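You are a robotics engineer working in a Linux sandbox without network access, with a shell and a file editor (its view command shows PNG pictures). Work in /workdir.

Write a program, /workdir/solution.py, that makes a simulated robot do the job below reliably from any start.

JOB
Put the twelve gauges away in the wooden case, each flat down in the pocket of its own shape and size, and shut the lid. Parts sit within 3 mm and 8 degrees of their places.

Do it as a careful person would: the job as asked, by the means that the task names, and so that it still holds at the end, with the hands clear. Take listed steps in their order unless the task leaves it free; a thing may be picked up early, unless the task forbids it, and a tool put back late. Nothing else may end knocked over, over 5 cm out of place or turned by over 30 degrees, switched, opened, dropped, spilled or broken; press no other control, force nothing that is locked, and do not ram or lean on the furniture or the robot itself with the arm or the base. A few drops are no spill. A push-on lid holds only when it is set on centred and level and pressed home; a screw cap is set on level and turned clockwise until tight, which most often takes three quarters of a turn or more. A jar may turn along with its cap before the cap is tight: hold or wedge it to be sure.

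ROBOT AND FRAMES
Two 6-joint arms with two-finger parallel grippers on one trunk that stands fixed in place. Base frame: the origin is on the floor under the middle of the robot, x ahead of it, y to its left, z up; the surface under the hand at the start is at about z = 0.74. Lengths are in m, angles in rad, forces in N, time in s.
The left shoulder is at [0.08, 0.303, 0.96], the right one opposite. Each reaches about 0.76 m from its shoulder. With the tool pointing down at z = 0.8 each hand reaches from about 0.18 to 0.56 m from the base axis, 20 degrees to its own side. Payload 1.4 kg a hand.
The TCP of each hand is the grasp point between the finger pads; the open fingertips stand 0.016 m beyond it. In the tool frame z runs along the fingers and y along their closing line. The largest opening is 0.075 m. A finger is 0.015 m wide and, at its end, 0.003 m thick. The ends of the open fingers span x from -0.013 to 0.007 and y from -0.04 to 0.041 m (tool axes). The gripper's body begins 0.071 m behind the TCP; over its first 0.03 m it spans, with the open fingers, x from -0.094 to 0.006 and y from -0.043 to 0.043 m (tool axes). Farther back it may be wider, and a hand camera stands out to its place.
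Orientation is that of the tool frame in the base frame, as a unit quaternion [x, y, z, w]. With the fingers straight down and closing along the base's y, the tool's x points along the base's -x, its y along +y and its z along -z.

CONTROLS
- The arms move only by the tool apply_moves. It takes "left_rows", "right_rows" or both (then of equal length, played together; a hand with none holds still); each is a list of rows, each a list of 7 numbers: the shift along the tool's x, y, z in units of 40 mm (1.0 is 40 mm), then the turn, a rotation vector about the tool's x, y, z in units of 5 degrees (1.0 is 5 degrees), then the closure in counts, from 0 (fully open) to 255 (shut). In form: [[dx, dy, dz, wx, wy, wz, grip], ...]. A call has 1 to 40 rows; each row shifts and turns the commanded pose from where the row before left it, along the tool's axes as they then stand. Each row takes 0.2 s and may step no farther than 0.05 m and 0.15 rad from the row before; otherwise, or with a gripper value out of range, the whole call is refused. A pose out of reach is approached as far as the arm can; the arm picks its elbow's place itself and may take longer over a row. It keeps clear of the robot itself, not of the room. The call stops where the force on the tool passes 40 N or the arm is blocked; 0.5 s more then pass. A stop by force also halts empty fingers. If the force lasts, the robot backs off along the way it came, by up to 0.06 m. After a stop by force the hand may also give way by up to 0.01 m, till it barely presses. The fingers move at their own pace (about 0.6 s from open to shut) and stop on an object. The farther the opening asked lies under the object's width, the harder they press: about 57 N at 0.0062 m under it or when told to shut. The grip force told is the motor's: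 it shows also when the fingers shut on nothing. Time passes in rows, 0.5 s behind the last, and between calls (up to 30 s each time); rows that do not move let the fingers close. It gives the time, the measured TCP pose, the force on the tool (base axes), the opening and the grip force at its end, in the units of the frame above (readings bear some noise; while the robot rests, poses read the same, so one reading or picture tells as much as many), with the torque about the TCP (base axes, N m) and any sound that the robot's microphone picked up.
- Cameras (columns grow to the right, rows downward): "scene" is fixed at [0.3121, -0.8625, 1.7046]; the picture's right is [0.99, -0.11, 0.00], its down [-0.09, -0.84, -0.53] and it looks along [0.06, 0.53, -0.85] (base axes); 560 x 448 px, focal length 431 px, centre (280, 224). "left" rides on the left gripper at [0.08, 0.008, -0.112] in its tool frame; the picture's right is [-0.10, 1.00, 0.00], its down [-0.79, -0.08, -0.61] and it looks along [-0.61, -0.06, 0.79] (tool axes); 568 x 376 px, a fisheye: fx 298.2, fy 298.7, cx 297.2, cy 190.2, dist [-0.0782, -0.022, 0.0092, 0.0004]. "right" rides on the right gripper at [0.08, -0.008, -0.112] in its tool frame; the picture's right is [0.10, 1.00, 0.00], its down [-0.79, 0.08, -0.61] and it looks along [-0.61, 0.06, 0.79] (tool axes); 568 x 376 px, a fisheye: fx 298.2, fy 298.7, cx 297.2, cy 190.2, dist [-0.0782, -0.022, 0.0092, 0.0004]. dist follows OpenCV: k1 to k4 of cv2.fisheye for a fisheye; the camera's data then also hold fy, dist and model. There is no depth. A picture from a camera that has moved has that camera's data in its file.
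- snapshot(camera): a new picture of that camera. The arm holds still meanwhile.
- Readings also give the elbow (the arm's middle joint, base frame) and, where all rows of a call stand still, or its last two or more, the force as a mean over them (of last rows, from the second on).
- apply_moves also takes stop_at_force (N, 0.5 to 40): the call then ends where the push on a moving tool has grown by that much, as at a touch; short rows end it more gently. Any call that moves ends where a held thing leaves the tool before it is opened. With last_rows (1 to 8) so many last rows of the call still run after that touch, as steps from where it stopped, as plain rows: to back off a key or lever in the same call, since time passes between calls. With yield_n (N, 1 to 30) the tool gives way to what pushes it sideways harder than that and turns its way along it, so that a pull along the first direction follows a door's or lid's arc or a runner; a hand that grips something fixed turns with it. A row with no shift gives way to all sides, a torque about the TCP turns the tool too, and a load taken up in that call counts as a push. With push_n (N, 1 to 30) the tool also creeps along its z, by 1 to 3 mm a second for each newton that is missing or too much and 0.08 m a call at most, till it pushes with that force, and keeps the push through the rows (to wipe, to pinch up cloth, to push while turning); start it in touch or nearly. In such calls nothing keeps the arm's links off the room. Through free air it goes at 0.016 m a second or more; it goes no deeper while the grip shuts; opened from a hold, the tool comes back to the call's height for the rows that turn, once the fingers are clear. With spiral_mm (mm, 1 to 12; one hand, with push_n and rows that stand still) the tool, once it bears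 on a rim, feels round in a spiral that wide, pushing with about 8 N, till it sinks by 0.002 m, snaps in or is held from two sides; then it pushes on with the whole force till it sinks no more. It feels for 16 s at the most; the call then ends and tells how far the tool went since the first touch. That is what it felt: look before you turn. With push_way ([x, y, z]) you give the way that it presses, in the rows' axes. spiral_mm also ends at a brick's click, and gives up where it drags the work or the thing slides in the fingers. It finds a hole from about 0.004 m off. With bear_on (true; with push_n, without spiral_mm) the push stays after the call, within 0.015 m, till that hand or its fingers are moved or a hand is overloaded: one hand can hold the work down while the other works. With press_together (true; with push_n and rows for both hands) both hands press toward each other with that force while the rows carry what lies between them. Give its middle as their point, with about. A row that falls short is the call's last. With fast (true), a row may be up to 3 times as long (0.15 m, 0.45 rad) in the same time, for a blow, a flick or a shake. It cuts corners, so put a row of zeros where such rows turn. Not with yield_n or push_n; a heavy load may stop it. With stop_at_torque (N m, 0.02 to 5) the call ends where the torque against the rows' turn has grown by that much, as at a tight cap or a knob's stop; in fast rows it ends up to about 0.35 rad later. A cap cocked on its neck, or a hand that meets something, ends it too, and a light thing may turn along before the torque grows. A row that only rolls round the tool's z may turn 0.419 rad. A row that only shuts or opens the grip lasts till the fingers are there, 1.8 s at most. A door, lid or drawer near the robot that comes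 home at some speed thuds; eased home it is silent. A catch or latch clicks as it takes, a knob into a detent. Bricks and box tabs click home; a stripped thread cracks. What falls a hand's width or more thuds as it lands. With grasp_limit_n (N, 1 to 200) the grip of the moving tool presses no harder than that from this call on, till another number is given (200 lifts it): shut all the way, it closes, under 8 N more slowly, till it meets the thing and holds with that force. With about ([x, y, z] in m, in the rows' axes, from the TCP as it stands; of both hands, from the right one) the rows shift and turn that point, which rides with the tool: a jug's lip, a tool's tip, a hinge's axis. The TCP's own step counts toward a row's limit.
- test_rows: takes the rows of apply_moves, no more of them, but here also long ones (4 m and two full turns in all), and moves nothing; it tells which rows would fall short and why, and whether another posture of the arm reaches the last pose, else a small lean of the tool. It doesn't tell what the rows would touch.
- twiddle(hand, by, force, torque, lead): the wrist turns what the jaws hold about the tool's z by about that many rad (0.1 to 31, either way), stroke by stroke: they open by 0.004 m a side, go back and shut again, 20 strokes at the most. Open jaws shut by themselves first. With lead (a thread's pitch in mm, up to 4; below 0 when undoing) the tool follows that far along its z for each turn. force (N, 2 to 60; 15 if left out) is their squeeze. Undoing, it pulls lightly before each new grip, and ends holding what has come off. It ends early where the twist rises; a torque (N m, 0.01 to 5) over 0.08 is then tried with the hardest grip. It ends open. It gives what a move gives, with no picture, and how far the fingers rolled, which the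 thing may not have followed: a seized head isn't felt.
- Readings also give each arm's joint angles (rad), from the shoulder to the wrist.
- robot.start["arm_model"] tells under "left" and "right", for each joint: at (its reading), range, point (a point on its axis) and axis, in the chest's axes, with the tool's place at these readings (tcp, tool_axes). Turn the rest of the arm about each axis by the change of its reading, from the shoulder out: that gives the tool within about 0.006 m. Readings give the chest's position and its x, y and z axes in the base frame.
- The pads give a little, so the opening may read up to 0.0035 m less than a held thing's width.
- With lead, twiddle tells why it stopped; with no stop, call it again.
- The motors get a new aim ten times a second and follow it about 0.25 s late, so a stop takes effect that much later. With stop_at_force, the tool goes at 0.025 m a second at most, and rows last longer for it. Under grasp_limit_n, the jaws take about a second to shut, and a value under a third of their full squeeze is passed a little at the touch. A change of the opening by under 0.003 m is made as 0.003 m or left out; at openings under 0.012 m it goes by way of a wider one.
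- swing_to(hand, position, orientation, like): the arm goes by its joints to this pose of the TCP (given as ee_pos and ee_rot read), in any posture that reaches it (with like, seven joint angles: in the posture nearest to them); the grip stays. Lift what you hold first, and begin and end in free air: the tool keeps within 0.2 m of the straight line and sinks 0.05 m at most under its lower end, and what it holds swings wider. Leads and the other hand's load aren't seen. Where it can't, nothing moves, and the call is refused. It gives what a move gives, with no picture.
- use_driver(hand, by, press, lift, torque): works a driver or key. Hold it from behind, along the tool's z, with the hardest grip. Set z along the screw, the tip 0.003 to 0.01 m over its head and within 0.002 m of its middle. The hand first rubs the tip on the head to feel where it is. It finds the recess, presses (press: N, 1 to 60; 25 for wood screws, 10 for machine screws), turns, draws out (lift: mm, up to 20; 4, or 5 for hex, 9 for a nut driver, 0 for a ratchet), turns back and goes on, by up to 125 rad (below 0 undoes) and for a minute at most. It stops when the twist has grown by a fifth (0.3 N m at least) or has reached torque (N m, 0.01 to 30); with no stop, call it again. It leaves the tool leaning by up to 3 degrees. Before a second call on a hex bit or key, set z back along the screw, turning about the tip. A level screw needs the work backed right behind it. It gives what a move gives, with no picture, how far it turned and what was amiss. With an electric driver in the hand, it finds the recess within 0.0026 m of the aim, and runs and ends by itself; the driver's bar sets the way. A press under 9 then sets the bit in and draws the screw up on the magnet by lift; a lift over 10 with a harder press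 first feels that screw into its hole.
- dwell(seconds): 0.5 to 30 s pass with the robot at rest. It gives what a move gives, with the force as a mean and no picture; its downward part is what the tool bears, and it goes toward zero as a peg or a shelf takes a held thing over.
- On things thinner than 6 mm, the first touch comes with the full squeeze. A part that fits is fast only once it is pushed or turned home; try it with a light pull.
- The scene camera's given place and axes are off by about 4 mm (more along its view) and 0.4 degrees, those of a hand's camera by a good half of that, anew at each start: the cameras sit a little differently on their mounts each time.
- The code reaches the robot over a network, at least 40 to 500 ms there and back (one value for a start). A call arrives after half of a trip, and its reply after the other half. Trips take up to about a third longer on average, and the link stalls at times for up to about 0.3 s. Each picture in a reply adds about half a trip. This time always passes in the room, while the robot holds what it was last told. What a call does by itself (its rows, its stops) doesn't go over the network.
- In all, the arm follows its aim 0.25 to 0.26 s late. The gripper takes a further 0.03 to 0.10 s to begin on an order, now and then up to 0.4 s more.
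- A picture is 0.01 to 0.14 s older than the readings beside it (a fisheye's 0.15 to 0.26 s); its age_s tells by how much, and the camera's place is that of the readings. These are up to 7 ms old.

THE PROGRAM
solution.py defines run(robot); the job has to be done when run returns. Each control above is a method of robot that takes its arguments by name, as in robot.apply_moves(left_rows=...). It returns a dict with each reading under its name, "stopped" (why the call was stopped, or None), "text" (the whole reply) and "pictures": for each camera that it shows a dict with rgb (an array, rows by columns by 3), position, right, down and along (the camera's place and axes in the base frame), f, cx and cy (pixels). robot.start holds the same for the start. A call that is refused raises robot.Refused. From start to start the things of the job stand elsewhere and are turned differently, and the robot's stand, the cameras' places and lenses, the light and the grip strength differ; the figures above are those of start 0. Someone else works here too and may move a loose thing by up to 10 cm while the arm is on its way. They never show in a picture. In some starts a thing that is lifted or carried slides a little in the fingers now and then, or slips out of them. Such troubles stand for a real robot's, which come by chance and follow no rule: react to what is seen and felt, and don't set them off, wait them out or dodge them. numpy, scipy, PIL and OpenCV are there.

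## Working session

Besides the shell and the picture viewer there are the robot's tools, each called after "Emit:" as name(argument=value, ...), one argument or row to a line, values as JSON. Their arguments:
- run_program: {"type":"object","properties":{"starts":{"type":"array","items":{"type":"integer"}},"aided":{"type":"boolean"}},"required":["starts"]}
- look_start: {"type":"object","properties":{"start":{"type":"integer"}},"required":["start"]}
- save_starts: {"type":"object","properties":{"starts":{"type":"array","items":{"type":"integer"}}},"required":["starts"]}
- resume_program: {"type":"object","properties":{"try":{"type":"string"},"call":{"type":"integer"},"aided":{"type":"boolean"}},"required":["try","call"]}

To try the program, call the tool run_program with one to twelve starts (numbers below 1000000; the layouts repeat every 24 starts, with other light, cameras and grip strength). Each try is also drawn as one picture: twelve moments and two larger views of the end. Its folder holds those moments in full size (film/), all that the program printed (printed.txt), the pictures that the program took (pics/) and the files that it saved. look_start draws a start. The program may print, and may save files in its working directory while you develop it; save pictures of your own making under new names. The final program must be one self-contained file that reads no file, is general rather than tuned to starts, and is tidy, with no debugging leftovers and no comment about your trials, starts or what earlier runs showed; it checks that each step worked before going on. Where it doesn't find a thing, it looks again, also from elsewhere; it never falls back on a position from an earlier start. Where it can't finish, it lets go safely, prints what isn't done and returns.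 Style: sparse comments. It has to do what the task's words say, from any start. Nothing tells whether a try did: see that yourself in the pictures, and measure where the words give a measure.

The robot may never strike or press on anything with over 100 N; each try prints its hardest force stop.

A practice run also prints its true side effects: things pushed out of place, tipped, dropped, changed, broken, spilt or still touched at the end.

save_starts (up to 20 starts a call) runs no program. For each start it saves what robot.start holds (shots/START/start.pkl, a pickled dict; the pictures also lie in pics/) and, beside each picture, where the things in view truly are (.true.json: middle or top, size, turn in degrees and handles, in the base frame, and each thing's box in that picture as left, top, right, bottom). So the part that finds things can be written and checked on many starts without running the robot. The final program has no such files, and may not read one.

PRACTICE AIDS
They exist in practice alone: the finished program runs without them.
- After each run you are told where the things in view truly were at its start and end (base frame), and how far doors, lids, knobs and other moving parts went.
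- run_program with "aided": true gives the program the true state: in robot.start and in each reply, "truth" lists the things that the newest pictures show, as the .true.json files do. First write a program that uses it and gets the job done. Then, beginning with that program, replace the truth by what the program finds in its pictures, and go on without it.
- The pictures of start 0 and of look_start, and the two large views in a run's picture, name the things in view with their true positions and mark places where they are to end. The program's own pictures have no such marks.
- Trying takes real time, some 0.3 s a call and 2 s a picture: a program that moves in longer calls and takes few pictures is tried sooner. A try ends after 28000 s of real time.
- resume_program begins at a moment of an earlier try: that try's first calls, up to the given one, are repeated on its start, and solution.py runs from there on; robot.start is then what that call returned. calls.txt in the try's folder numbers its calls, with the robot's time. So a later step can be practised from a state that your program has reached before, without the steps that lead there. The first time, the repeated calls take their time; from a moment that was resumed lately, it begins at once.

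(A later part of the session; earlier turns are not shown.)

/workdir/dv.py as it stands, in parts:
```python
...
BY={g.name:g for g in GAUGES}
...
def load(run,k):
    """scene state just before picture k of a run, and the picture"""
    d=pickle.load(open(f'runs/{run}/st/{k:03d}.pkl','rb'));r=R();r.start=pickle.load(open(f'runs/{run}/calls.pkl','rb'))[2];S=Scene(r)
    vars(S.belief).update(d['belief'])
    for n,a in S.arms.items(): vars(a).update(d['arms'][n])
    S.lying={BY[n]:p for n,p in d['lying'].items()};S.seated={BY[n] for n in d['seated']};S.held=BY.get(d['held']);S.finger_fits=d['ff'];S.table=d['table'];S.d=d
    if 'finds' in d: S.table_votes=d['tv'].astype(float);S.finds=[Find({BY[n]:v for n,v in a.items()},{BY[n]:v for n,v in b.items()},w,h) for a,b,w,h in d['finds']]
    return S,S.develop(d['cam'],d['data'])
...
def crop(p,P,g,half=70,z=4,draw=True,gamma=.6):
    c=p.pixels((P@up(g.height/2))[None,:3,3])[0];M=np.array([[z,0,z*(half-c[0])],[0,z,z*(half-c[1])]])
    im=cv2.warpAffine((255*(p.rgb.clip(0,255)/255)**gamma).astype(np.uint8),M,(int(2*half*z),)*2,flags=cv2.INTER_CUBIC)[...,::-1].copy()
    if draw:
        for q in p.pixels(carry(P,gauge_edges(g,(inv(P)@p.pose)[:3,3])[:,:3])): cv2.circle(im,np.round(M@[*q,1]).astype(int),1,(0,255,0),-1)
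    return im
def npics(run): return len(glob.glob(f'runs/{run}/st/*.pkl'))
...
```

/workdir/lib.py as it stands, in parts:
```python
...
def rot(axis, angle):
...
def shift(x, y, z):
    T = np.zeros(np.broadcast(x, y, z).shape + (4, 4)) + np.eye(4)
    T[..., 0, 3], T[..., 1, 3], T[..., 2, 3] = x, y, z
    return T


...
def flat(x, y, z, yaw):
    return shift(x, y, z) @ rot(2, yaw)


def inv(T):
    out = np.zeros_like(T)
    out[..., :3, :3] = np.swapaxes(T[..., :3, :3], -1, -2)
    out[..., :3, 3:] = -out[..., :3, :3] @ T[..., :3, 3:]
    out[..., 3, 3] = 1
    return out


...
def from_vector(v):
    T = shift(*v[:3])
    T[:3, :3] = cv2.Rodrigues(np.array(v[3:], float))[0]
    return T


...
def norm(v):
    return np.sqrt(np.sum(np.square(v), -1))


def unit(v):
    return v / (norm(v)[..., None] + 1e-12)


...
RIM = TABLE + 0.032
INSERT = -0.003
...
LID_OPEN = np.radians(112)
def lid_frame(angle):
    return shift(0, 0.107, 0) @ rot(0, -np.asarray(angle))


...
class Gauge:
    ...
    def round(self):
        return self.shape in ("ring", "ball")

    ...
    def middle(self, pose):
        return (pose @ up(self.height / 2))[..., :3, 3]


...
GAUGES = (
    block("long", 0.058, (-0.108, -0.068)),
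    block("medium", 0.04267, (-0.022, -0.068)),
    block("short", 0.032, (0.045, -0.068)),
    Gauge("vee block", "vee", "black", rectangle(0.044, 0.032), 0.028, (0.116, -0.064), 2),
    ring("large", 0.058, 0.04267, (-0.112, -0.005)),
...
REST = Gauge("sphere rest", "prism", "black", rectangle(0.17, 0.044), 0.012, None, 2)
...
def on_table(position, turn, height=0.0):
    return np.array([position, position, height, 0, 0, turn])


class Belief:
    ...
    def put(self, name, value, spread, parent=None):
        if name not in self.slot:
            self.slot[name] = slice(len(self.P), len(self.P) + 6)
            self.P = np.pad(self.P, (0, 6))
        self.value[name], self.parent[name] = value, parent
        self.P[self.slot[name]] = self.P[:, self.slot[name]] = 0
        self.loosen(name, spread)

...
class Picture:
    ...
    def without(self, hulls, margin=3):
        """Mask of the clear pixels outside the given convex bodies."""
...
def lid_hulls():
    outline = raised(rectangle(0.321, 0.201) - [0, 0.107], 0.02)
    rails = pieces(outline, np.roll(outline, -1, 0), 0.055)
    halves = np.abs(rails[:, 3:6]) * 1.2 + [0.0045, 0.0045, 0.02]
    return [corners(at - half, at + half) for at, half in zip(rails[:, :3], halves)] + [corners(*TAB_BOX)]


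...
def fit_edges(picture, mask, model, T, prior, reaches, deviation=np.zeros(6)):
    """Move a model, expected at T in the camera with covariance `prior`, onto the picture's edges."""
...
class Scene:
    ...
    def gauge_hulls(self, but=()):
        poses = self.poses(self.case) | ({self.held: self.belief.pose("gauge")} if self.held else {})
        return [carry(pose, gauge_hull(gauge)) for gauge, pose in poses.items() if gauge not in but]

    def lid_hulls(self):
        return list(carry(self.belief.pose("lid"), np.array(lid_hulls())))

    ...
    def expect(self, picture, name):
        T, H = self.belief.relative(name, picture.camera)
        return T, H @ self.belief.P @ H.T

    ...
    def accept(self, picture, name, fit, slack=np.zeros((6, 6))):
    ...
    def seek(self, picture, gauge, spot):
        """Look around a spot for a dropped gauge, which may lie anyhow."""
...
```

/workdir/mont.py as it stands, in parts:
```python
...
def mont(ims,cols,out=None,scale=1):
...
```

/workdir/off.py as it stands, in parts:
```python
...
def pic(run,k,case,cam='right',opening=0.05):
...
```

View /workdir/v/m.png

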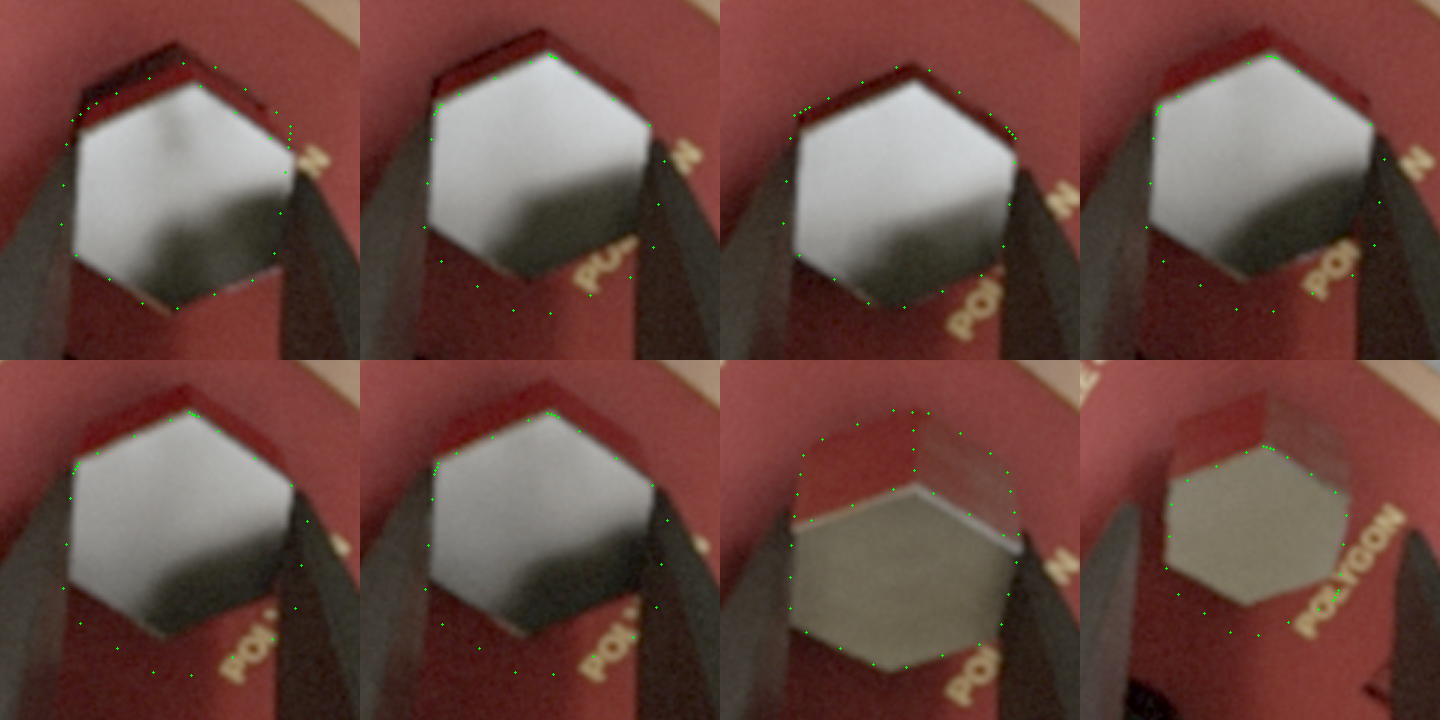

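```bash
cd /workdir && cat > o2.py <<'E'
from off import *
case=flat(.394,-.385,RIM,np.radians(161));g=BY['hexagon gauge'];ims=[];P=case@g.seat;keep={}
for f in sorted(glob.glob('runs/030_start312/pics/*_right.json')):
    k=int(f[-14:-11])
    if k<378: continue
    d=json.load(open(f));v=P[:3,3]-d['position']
    if norm(v)>.33 or unit(v)@d['along']<.62: continue
    p=pic('030_start312',k,case,opening=.044)
    if p.fit.share<.55: continue
    f=fit_edges(p,p.clear,functools.partial(edges_above,g,P,RIM+INSERT+.001),inv(p.pose)@P,np.diag(on_table(.001,.02,.0004)**2),(5,3,2,1.5))
    if f.visible<8: continue
    keep[k]=p;print(k,'%.2f'%p.fit.share,(p.pose-P)[:3,3]*1e3,'%.2f %d'%(f.share,f.visible),f.deviation*1e3);ims.append(crop(p,P@from_vector(f.deviation),g,45,3))
mont(ims[:15],5,'v/m.png');pickle.dump(keep,open('p312.pkl','wb'))
E
cat > o3.py <<'E'
from dv import *
out=[]
for run in sorted(glob.glob('runs/029_*'))[int(sys.argv[1])::2]:
    run=run[5:]
    for k in range(20,npics(run),3):
        S,p=load(run,k)
        if S.d['cam']=='scene' or not S.seated or S.lid_angle<1.4: continue
        f=fit_edges(p,p.without(S.gauge_hulls()+S.lid_hulls()),case_edges,*S.expect(p,'case'),(8,4,2.5,2))
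        if f.share<.7 or f.matched<60: continue
        S.accept(p,'case',f);mask=p.without(S.lid_hulls()+S.gauge_hulls([g for g in GAUGES if g is not S.held]+[REST]))
        for g in S.seated:
            P=S.case@g.seat;f=fit_edges(p,mask,functools.partial(edges_above,g,P,RIM+INSERT+.001),inv(p.pose)@P,np.diag(on_table(.001,.02*(not g.round),.0004)**2),(5,3,2,1.5))
            if f.visible>8: out.append((run,k,g.name,f.share,f.visible,norm(f.deviation[:2]),*(p.pose-P)[:3,3]))
pickle.dump(out,open(f'o3_{sys.argv[1]}.pkl','wb'))
E
grep -n "def on_table" -A4 lib.py; (time timeout 400 python3 o3.py 0) 2>&1 | tail -4 & python3 o2.py; timeout 300 python3 o3.py 1; wait; python3 - <<'E'
import pickle,numpy as np,collections
D=collections.defaultdict(list)
for i in (0,1):
    for r in pickle.load(open(f'/workdir/o3_{i}.pkl','rb')):
        if np.linalg.norm(r[6:])<.3 and r[4]>14: D[r[2]].append(r[3:])
for k,v in D.items(): v=np.array(v);print(k,len(v),np.percentile(v[:,0],[0,2,5,10,25,50]).round(2),np.percentile(v[:,2]*1e3,[50,90,98,100]).round(1))
E
```

```text
403:def on_table(position, turn, height=0.0):
404-    return np.array([position, position, height, 0, 0, turn])
405-
406-
407-class Belief:
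378 0.79 [-42.6 -15.9 206.2] 0.62 16 [-0.   0.9 -0.  -0.  -0.   0.8]
407 0.72 [ 14.   16.2 204.3] 0.68 19 [ 0.6  0.9  0.  -0.   0.   1.5]
442 0.61 [-59.4 -63.1 187.3] 0.38 17 [ 0.7 -0.3 -0.   0.   0.   0.3]
445 0.62 [-58.2 -59.1 173.4] 0.29 17 [ 0.9 -0.2 -0.   0.   0.   1.8]
449 0.62 [-56.8 -61.6 157.3] 0.44 17 [ 0.4 -0.9  0.1  0.   0.   0.5]
455 0.65 [-57.9 -60.2 197.5] 0.53 17 [ 0.6 -0.3 -0.   0.   0.   1.3]
482 0.59 [ 26.3 -90.3 205.1] 0.29 17 [ 0.3  0.   0.  -0.   0.   0.1]
548 0.58 [223.5 -79.1 195.1] 0.18 19 [ 0.  -0.1  0.   0.  -0.   1. ]
551 0.58 [224.5 -76.7 180.8] 0.18 19 [-0.   0.  -0.  -0.  -0.   0.5]

real	0m24.497s
user	0m22.456s
sys	0m1.143s
angle gauge 56 [0.67 0.72 0.75 0.78 0.84 0.92] [0.5 0.9 1.1 1.5]
medium ring gauge 57 [0.49 0.58 0.61 0.63 0.7  0.77] [0.6 0.9 1.1 1.2]
large ring gauge 79 [0.48 0.62 0.65 0.68 0.73 0.81] [0.5 0.8 0.9 1. ]
long gauge block 52 [0.72 0.75 0.78 0.8  0.92 0.95] [0.5 0.7 0.8 1.1]
medium gauge block 41 [0.72 0.76 0.79 0.81 0.88 0.95] [0.4 0.8 0.9 1. ]
short gauge block 35 [0.69 0.72 0.73 0.77 0.83 0.87] [0.4 0.8 1.  1. ]
small ring gauge 35 [0.37 0.45 0.51 0.58 0.64 0.73] [0.5 0.8 1.  1.2]
hexagon gauge 47 [0.68 0.7  0.73 0.74 0.81 0.88] [0.4 0.6 0.7 0.7]
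medium master sphere 20 [0.67 0.69 0.74 0.85 0.89 0.94] [0.8 1.2 1.5 1.6]
large master sphere 2 [0.91 0.91 0.91 0.92 0.93 0.95] [0.5 0.7 0.7 0.7]
vee block 27 [0.65 0.68 0.7  0.73 0.87 0.93] [0.4 0.7 0.8 0.9]
small master sphere 32 [0.66 0.66 0.67 0.72 0.82 0.88] [0.8 1.3 1.6 1.6]
```

View /workdir/v/m.png

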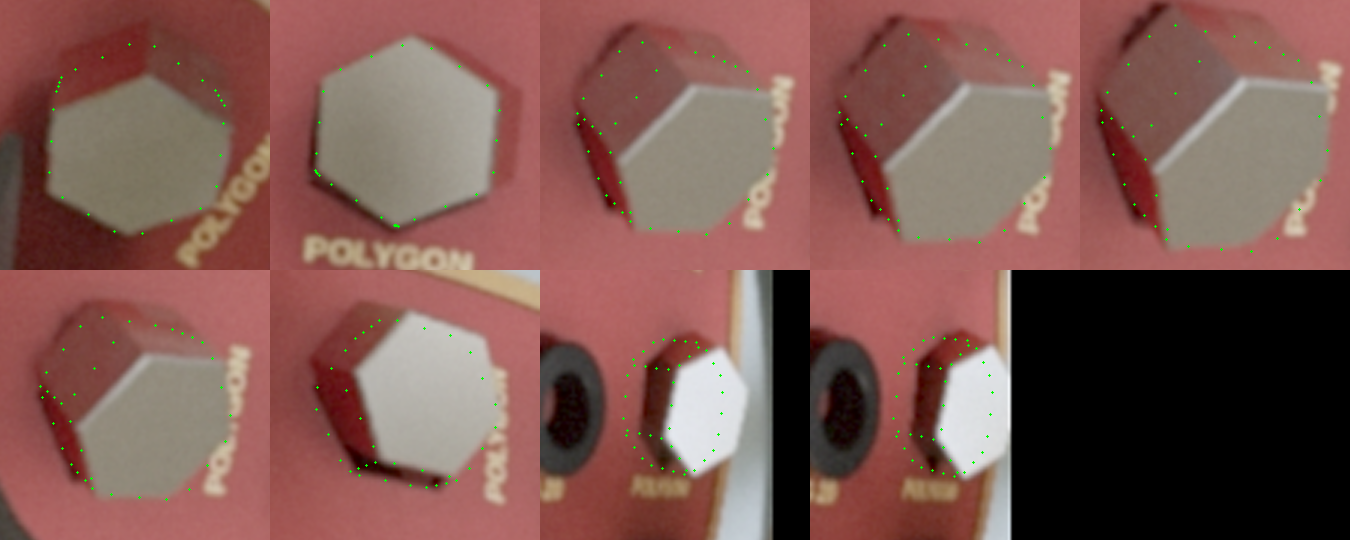

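```bash
cd /workdir && cat > o4.py <<'E'
from dv import *
rng=np.random.default_rng(int(sys.argv[1]));out=[]
def cocked(g):
    a=rng.uniform(0,6.28) if g.turns>2 else rng.integers(4)*np.pi/2;d=np.array([np.cos(a),np.sin(a)]);w=np.ptp(g.outline@d);off=rng.uniform(.002,.005)
    if rng.random()<.3: return shift(*off*d,.009)
    th=np.arcsin(.009/(w-off))*rng.uniform(1,1.4)
    return shift(*off*d,w/2*np.sin(th))@rot(2,a)@rot(1,-th)@rot(2,-a)
for run in sorted(glob.glob('runs/02[89]_*'))[int(sys.argv[1])::2]:
    run=run[5:];n=0
    for k in range(20,npics(run)):
        d=pickle.load(open(f'runs/{run}/st/{k:03d}.pkl','rb'));new=len(d['seated'])>n;n=len(d['seated'])
        if d['cam']=='scene' or not n or not(new or k%4==0): continue
        S,p=load(run,k)
        if S.lid_angle<1.4: continue
        f=fit_edges(p,p.without(S.gauge_hulls()+S.lid_hulls()),case_edges,*S.expect(p,'case'),(8,4,2.5,2))
        if f.share<.7 or f.matched<40: continue
        S.accept(p,'case',f);mask=p.without(S.lid_hulls()+S.gauge_hulls([g for g in GAUGES if g is not S.held]+[REST]))
        for g in S.seated:
            P=S.case@g.seat;F=lambda H:fit_edges(p,mask,functools.partial(edges_above,g,P,RIM+INSERT+.001),inv(p.pose)@H,np.diag(on_table(.0011,.02*(not g.round),.0005)**2),(5,3,2,1.5));f=F(P)
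            if f.visible>8: out.append((g.shape,np.arccos(unit((p.pose-P)[:3,3])[2]),norm((p.pose-P)[:3,3]),f.visible,f.share,*[F(P@inv(cocked(g) if g.shape!='ball' else shift(.03*(-1)**i,0,0))).share for i in range(2)]))
pickle.dump(out,open(f'o4_{sys.argv[1]}.pkl','wb'))
E
cat > o5.py <<'E'
from off import *
case=flat(.394,-.385,RIM,np.radians(161));g=BY['hexagon gauge'];ims=[]
S,_=load('029_start267',30);S.belief.put('case',case,np.zeros(6));S.belief.put('lid',lid_frame(LID_OPEN),np.zeros(6),'case');S.lying={};S.seated=set();S.held=None
import lib;lib.log=lambda*a:0
for k,p in pickle.load(open('p312.pkl','rb')).items():
    P=S.seek(p,g,(case@g.seat)[:3,3])
    print(k,None if P is None else (g.middle(P)*1e3,P[:3,2]*100));ims.append(crop(p,case@g.seat if P is None else P,g,45,3,P is not None))
mont(ims,5,'v/m.png')
E
timeout 400 python3 o4.py 0 >/dev/null & timeout 400 python3 o4.py 1 >/dev/null; wait; python3 o5.py; python3 - <<'E'
import pickle,numpy as np
R=sum((pickle.load(open(f'/workdir/o4_{i}.pkl','rb')) for i in (0,1)),[])
for sh in ('prism','vee','ring','ball'):
    v=np.array([r[1:] for r in R if r[0]==sh and r[3]>12 and r[2]<.4])
    for a,b in ((0,.2),(.2,.3),(.3,.4),(.4,.55),(.55,.75),(.75,1.3)):
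        w=v[(v[:,0]>=a)&(v[:,0]<b)]
        if len(w): print(sh,a,len(w),'seated',np.percentile(w[:,3],[1,10,50]).round(2),'cocked',np.percentile(w[:,4:],[50,90,99]).round(2))
E
```

```text
378 (array([ 280. , -348.8,  780.8]), array([38.8,  8.6, 91.8]))
407 (array([ 283.1, -347.8,  773.2]), array([ 8.2, -3. , 99.6]))
442 (array([ 279.2, -349.9,  781.2]), array([39.3,  9.1, 91.5]))
445 (array([ 279.2, -349.5,  780.5]), array([39.3,  9.5, 91.5]))
449 (array([ 279.7, -349.4,  780.6]), array([39.6,  8.5, 91.4]))
455 (array([ 278.8, -350.4,  782.7]), array([39.2,  9.8, 91.5]))
482 (array([ 280.1, -348.7,  779.5]), array([40.8,  7. , 91. ]))
548 (array([ 284.9, -350. ,  782.8]), array([42.2,  7.8, 90.3]))
551 None
prism 0 38 seated [0.73 0.79 0.89] cocked [0.57 0.89 1.  ]
prism 0.2 63 seated [0.75 0.77 0.86] cocked [0.56 0.77 0.93]
prism 0.3 55 seated [0.71 0.78 0.85] cocked [0.47 0.72 0.86]
prism 0.4 110 seated [0.72 0.78 0.88] cocked [0.38 0.59 0.82]
prism 0.55 209 seated [0.75 0.85 0.94] cocked [0.35 0.59 0.79]
prism 0.75 352 seated [0.65 0.77 0.92] cocked [0.32 0.57 0.79]
vee 0 1 seated [0.77 0.77 0.77] cocked [0.41 0.53 0.56]
vee 0.2 22 seated [0.68 0.74 0.83] cocked [0.44 0.63 0.68]
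vee 0.3 2 seated [0.79 0.8  0.84] cocked [0.36 0.45 0.48]
vee 0.4 4 seated [0.74 0.77 0.88] cocked [0.49 0.57 0.62]
vee 0.55 21 seated [0.67 0.71 0.91] cocked [0.43 0.67 0.72]
vee 0.75 34 seated [0.77 0.87 0.98] cocked [0.34 0.56 0.74]
ring 0 12 seated [0.57 0.58 0.65] cocked [0.6  0.75 0.83]
ring 0.2 59 seated [0.58 0.62 0.71] cocked [0.52 0.74 0.84]
ring 0.3 71 seated [0.55 0.63 0.74] cocked [0.42 0.55 0.64]
ring 0.4 132 seated [0.37 0.61 0.73] cocked [0.36 0.54 0.71]
ring 0.55 151 seated [0.38 0.7  0.85] cocked [0.33 0.5  0.67]
ring 0.75 223 seated [0.71 0.79 0.9 ] cocked [0.33 0.49 0.62]
ball 0 27 seated [0.62 0.66 0.91] cocked [0.06 0.16 0.37]
ball 0.2 46 seated [0.54 0.78 0.97] cocked [0.08 0.19 0.49]
ball 0.3 12 seated [0.6  0.71 0.94] cocked [0.06 0.14 0.19]
ball 0.4 22 seated [0.63 0.74 0.92] cocked [0.09 0.27 0.33]
ball 0.55 31 seated [0.78 0.86 0.96] cocked [0.09 0.31 0.64]
ball 0.75 80 seated [0.64 0.73 0.89] cocked [0.23 0.41 0.56]
```

View /workdir/v/m.png

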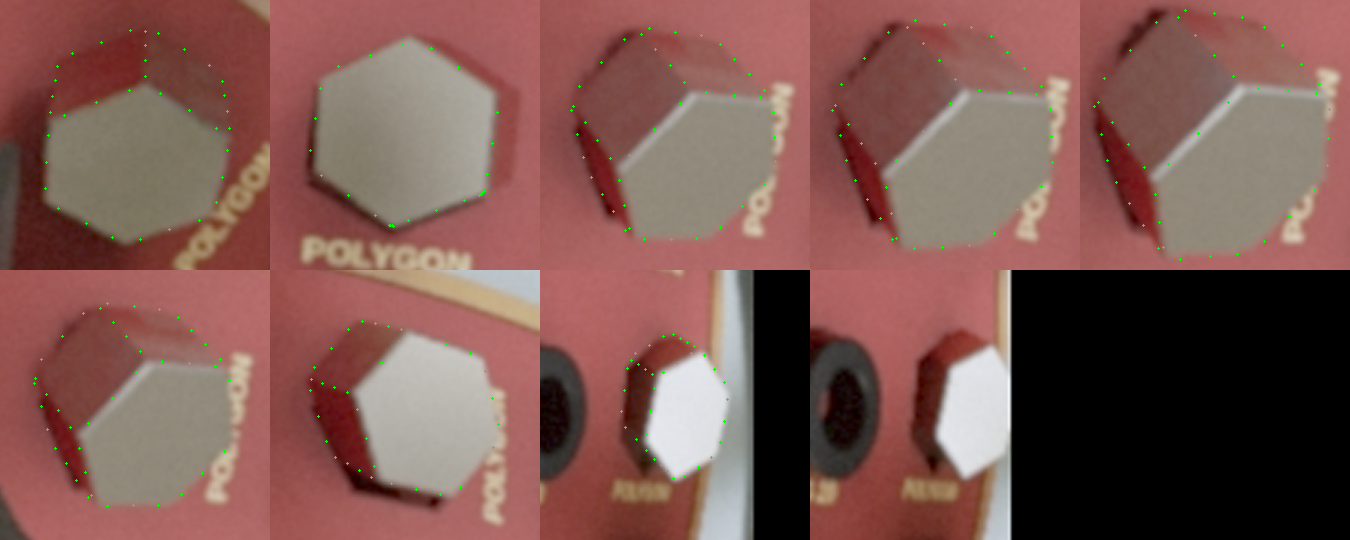

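```bash
cd /workdir && sed -n 1,222p src/i_job.py; grep -n "def attitudes" -A22 solution.py; cat dev/r1.py; cat ed.py
```

```text
# ---------------------------------------------------------------- the job

EASY, HARD = 5.0, 7.0
REGRASP = 2.5
PATIENCE = 12
LID_BERTH = 0.004
# A fit on a useless picture can end in a numerical error, and is then tried again like any other step.
MISHAPS = (Trouble, ValueError, IndexError, cv2.error)


class Job:
    def __init__(self, robot):
        self.scene = Scene(robot)
        self.hands = Hands(self.scene)
        self.lid, self.slider = Lid(self.hands), Slider(self.hands)
        self.failures = dict.fromkeys(GAUGES, 0)
        self.order, self.pressing = GAUGES, set()
        self.lowest_lid = LID_AJAR

    @property
    def home(self):
        return self.scene.belief.pose("room")

    def near_home(self):
        off = inv(self.home) @ self.scene.case
        return norm(off[:2, 3]) < 0.033 and abs(yaw_of(off)) < 0.33

    def begin(self):
        """Find the case, if need be with the hands raised and turned to other parts of the table."""
        scene, cameras = self.scene, ("scene", *SIDES)
        pictures = [scene.develop(camera, scene.robot.start["pictures"][camera]) for camera in cameras]
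        for arm in self.hands.arms:
            arm.hold_here()
        swings = [0.0, 0.6, -0.5]
        while not scene.find_case(pictures):
            if not swings:
                raise Trouble("the case is not to be seen")
            swing = swings.pop(0) * np.eye(6)[0]
            for arm in self.hands.arms:
                arm.follow([PARKED[arm.side] + arm.side * swing], 0.5)
            pictures = [scene.snap(camera) for camera in cameras]
        scene.track_lid(pictures[0], 0.3)
        for picture in pictures:
            scene.survey(picture)

    def pocket_cost(self, gauge, case, solids):
        return min(pocket_costs(arm, gauge, case, solids, 2).min() for arm in self.hands.arms)

    def fetch_cost(self, gauge, solids):
        pose = self.hands.supposed(gauge)
        return min(grasp_costs(arm, gauge, pose, solids, thinning=2).min() for arm in self.hands.arms)

    def within_reach(self, case, limit, gauges, hemmed_in=()):
        """Whether the pockets of these gauges can be filled; one that cannot goes to the front of the list."""
        opened, dipped = (self.scene.solids(self.scene.unseated, case, angle) for angle in (LID_OPEN, self.lowest_lid))
        dipped[1].box += LID_BERTH * np.c_[[-1, 1]] * (self.lowest_lid > 0)
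        for gauge in hemmed_in:
            allowed = limit + max(self.fetch_cost(gauge, opened[3:]) - 3.5, 0)
            if not any(self.fetch_cost(gauge, solids) < allowed for solids in (dipped, opened)):
                return False
        for gauge in gauges:
            if self.pocket_cost(gauge, case, opened) > limit:
                gauges.sort(key=lambda other: other is not gauge)
                return False
        return True

    def hemmed_in(self):
        """The gauges on the table that cannot be taken unless the case makes room."""
        scene = self.scene
        return [gauge for gauge, pose in scene.lying.items()
                if gauge is not REST and scene.level(gauge.middle(pose)) == TABLE
                and not self.within_reach(scene.case, HARD, [], [gauge])
                and self.fetch_cost(gauge, scene.solids(GAUGES)[3:]) < np.inf]

    def working_place(self):
        """The nearest pose of the case at which the hands reach all that is left to do."""
        scene, needs = self.scene, (self.scene.unseated, self.hemmed_in())
        if self.within_reach(scene.case, HARD, *needs):
            return scene.case
        x, y, turn = grid(np.arange(-10, 3) * 0.02, np.arange(-8, 9) * 0.035, np.arange(-7, 8) * 0.2)
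        poses = shift(x, y, 0) @ scene.case @ rot(2, turn)
        poses = poses[inset(scene.table, carry(poses, corners(*CASE_BOX))).min(-1) > 0]
        poses = poses[room_to_pull(poses) > min(room_to_pull(scene.case) - 0.005, 0)]
        for thing in scene.lying.keys() & {REST, *needs[1]}:
            poses = poses[gap_to_case(poses, thing, scene.lying[thing]) > 0.015]
        for pose in poses[np.argsort(displacement(poses, scene.case))[:1200]]:
            if self.within_reach(shift(0.015, 0, 0) @ pose, HARD, *needs) and self.within_reach(pose, EASY, *needs):
                return pose
        return scene.case

    def sweep(self, place):
        return [solid for share in np.linspace(0, 1, 2 + int(displacement(self.scene.case, place) / 0.06))
                for solid in case_solids(halfway(self.scene.case, place, share), LID_OPEN)[:2]]

    def in_the_way(self, gauge, place):
        """Whether a gauge has to be moved before the case stands open at its working place."""
        scene = self.scene
        middle = (scene.lying[gauge] @ up(0.012))[:3, 3]
        if displacement(scene.case, place) > 0.015:
            if min(solid.distance(middle) for solid in self.sweep(place)) < gauge.radius + 0.03:
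                return True
        solids = scene.solids(scene.unseated, place, LID_OPEN)
        cost = self.fetch_cost(gauge, solids)
        return cost > EASY and cost > self.fetch_cost(gauge, solids[3:]) + 2

    def spots(self, gauge, place):
        """Free places on the table, those handy for both arms first."""
        scene = self.scene
        points, unseen = raised(FLOOR[::4, ::4].reshape(-1, 2), TABLE + 0.012), scene.covered[::4, ::4].ravel() < 0.25
        solids = scene.solids([gauge]) + self.sweep(place) + ([] if self.near_home() else self.sweep(self.home))
        gaps = [solid.distance(points) for solid in solids] + [inset(scene.table, points) + 0.015]
        room = np.min(gaps, 0) - gauge.radius
        reach = norm(np.abs(points[:, :2]) - SHOULDER[:2])
        handy = norm(points[:, :2] - [0.33, 0]) - np.minimum(room, 0.07) + RANDOM.uniform(0, 0.35, len(points))
        order = [n for n in np.argsort(handy + 0.2 * unseen) if room[n] > 0.035 and 0.15 < reach[n] < 0.6]
        if not order:
            raise Trouble(f"there is no place to set the {gauge.name} down")
        return flat(*points[order, :2].T, TABLE, RANDOM.uniform(0, 2 * np.pi, len(order)))[:120]

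    def route(self, gauge, start, place, solids, stopover=False):
        """Cheapest way into the pocket: its cost, the arm and kind of grasp, and where to set down first, if at all.

        `start` holds the cost of beginning with each arm and kind of grasp."""
        scene, arms = self.scene, self.hands.arms
        later = scene.solids([gauge], place, LID_OPEN)
        last = np.array([pocket_costs(arm, gauge, place, later, 2).min(0) for arm in arms])
        last += self.failures[gauge] * RANDOM.uniform(0, 2, last.shape)
        options = [((start + last + 99 * stopover), None)]
        spots, costs = [], []
        for spot in self.spots(gauge, place) if options[0][0].min() > start.min() + last.min() + REGRASP else ():
            spots.append(spot)
            costs.append([grasp_costs(arm, gauge, spot, solids + later[:3], thinning=2).min(0) for arm in arms])
            table = np.array(costs)
            onward = (table + last).min((1, 2), keepdims=True) + REGRASP
            onward = np.minimum(onward, (table + (table + onward).min(0)).min((1, 2), keepdims=True) + REGRASP)
            options[1:] = zip(start + table + onward, spots)
            least = min(totals.min() for totals, _ in options)
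            if least < start.min() + last.min() + REGRASP + 0.15 * len(spots):
                break
        totals, spot = min(options, key=lambda option: option[0].min())
        side, kind = np.unravel_index(totals.argmin(), totals.shape)
        return totals.min(), arms[side], kind, spot

    def rank(self, gauge):
        """Fallen gauges go first and troublesome ones last, unless their neighbours would then shut them out."""
        return (max(self.failures[gauge] - 6 * (gauge in self.pressing), 0) - 3 * (gauge in self.scene.fallen)) // 2

    def transfer(self, gauges, place, stopover=False):
        """Take the first gauge that is easy to take, or else the easiest, one step toward its pocket."""
        scene, hands, options = self.scene, self.hands, []
        for gauge in sorted(gauges, key=self.rank):
            if scene.lying[gauge][2, 2] < 0.6 and self.failures[gauge] < PATIENCE:
                self.failures[gauge] += 1
                hands.turn_over(gauge, self.spots(gauge, place))
                return True
            pose, solids = hands.supposed(gauge), scene.solids([gauge])
            start = np.array([grasp_costs(arm, gauge, pose, solids).min(0) for arm in hands.arms])
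            crowding = start.min() - min(self.fetch_cost(gauge, scene.solids(scene.unseated)), 99)
            start += self.failures[gauge] * RANDOM.uniform(0, 2, start.shape)
            if crowding < 99 and self.failures[gauge] < PATIENCE:
                askew = gauge in scene.fallen and gauge.shape != "ball"
                cost, *how = self.route(gauge, start, place, solids, stopover or askew)
                if cost < 99:
                    options.append((crowding, gauge, *how, cost))
                    if crowding < 1.5:
                        break
        if not options:
            return False
        _, gauge, arm, kind, spot, cost = min(options, key=lambda option: option[0])
        log('==', gauge.name, arm.name, 'tilt', '%.0f' % np.degrees(np.arcsin(grasps(gauge)[0][0, kind, 2, 0]) * -(gauge.shape != 'ball')), 'cost %.1f' % cost, None if spot is None else spot[:2, 3] * 1e3, report(scene))
        self.failures[gauge] += 1
        hands.pick(arm, gauge, kind)
        if spot is None:
            hands.insert()
        else:
            hands.set_down(spot)
        self.failures[gauge] -= 1
        return True

    def clear_the_way(self, offset, stuck=()):
        """Take gauges from behind the lid and from where the case is to go; those hemmed in wait, unless stuck."""
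        scene = self.scene

        def awkward():
            waiting = set(self.hemmed_in()) - set(stuck)
            return [gauge for gauge in scene.unseated if gauge in scene.fallen
                    or gauge in scene.lying.keys() - waiting and self.in_the_way(gauge, self.home @ offset)]

        def behind_lid(gauge):
            now, dipped = (self.fetch_cost(gauge, scene.solids(scene.unseated, lid_angle=angle))
                           for angle in (None, self.lowest_lid))
            return now > max(EASY, dipped + 1.5)

        for _ in range(3):
            self.transfer(list(scene.fallen), self.home @ offset, stopover=True)
        if not {*scene.lying, *scene.lost}.issuperset(scene.unseated) or any(map(behind_lid, awkward())):
            self.lid.swing(self.lowest_lid, 0.1)
            self.hands.search()
        for _ in GAUGES:
            if not self.transfer(awkward(), self.home @ offset, stopover=True):
                break
        self.lid.swing(LID_OPEN, 0.1)

    def prepare(self):
        """Bring every gauge and every pocket within reach, with the lid open."""
        scene = self.scene
        self.hands.search()
        offset, stuck = inv(self.home) @ self.working_place(), self.hemmed_in()
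        log('== prepare', to_vector(offset)[[0, 1, 5]] * 1e3, [gauge.name for gauge in stuck], report(scene))
        if displacement(scene.case, self.home @ offset) > 0.015:
            self.clear_the_way(offset)
            for _ in range(6):
                self.slider.stroke(self.home @ offset)
                if (displacement(scene.case, self.home @ offset) < 0.012
                        or self.within_reach(shift(0.005, 0, 0) @ scene.case, EASY, scene.unseated, stuck)):
                    break
            stuck = []
        self.clear_the_way(inv(self.home) @ scene.case, stuck)
        self.order = sorted(scene.unseated, key=self.urgency, reverse=True)
        self.pressing = {gauge for gauge in self.order if self.crowded_costs(gauge, scene.case).min() > HARD}
        if set(self.hemmed_in()) - set(stuck):
            raise Trouble("the case has to make more room")
967:def attitudes(gauge, leaning):
968-    """Ways in which a dropped gauge may lie, with its lowest point at height zero."""
969-    faces = [np.eye(4), rot(1, -np.pi / 2), rot(0, np.pi / 2), rot(0, np.pi), rot(0, -np.pi / 2)]
970-    count = 5 if gauge.turns == 1 else {"ball": 1, "vee": 4}.get(gauge.shape, 2)
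971-    periods = [2 * np.pi / gauge.turns] + [np.pi * (1 + (count > 2))] * 4
972-    poses = np.vstack([rot(2, np.arange(0, period, 0.17)) @ face for face, period in zip(faces[:count], periods)])
973-    if leaning and count > 1:
974-        heading, lean, yaw = RANDOM.uniform((0, 0.15, 0), (2 * np.pi, 0.8, 2 * np.pi), (40 + 240 // gauge.turns, 3)).T
975-        poses = np.vstack([poses, rot(2, heading) @ rot(0, lean) @ rot(2, yaw)])
976-    return up(-carry(poses, gauge_hull(gauge))[..., 2].min(1)) @ poses
977-
978-
979-def edge_directions(picture, pixels):
980-    """The main directions, on the table, of the edges through some pixels."""
981-    bearing = picture.edges[2][pixels[:, 1], pixels[:, 0]]
982-    along = picture.ground(pixels + np.c_[-np.sin(bearing), np.cos(bearing)], TABLE) - picture.ground(pixels, TABLE)
983-    angles = np.radians(np.arange(180))
984-    votes = np.exp(-(wrap(np.arctan2(along[:, 1], along[:, 0]) - angles[:, None], np.pi) / 0.1) ** 2).sum(1)
985-    peaks = votes * (votes >= np.roll(votes, 1)) * (votes > np.roll(votes, -1))
986-    return angles[np.argsort(-peaks)[:3]]
987-
988-
989-def likely_yaws(gauge, directions):
ab=lambda g:''.join(w[0] for w in g.name.split())
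def true_offset(g,seat):
    return true_pose(g) is not None and 'gauge case' in _LOG[3].truth and to_vector(inv(true_case()@seat)@true_pose(g))[:3]*1e3
def report(S):
    for g in S.unseated+[REST]:
        Q=true_pose(g)
        if g not in S.lying: out.append('-'+ab(g));continue
        if Q is None: continue
        Q=S.case@inv(true_case())@Q;d=norm((Q-S.lying[g])[:3,3])*1e3;y=0 if g.round else abs(np.degrees(wrap(yaw_of(Q)-yaw_of(S.lying[g]),2*np.pi/g.turns)))
        if d>12 or y>10: out.append('!%s %.0fmm %.0fdeg'%(ab(g),d,y))
    return ' '.join(out)
_run=run;_J=[];_ji=Job.__init__
def _jinit(s,r): _ji(s,r);_J.append(s)
Job.__init__=_jinit
def run(robot):
    try: _run(Spy(robot))
    except Exception: log('CRASH',_tb.format_exc());print('CRASH',len(_J[0].scene.seated))
    J=_J[0];log('== end',len(J.scene.seated),np.degrees(J.scene.lid_angle),report(J.scene))
import glob
def rep(old,new,count=1):
    hits=[f for f in sorted(glob.glob('/workdir/src/*.py')) if old in open(f).read()]
    n=sum(open(f).read().count(old) for f in hits)
    if n==0 or (count and n!=count): print('!! %d matches:'%n,old[:70]);return
    for f in hits: s=open(f).read();open(f,'w').write(s.replace(old,new))
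def cut(a,b,new):
    """replace from a up to (not including) b; b None = end of file"""
    hits=[f for f in sorted(glob.glob('/workdir/src/*.py')) if a in open(f).read()]
    if len(hits)!=1: print('!! %d files:'%len(hits),a[:70]);return
    s=open(hits[0]).read();i=s.index(a);j=len(s) if b is None else s.index(b,i+1);open(hits[0],'w').write(s[:i]+new+s[j:])
```

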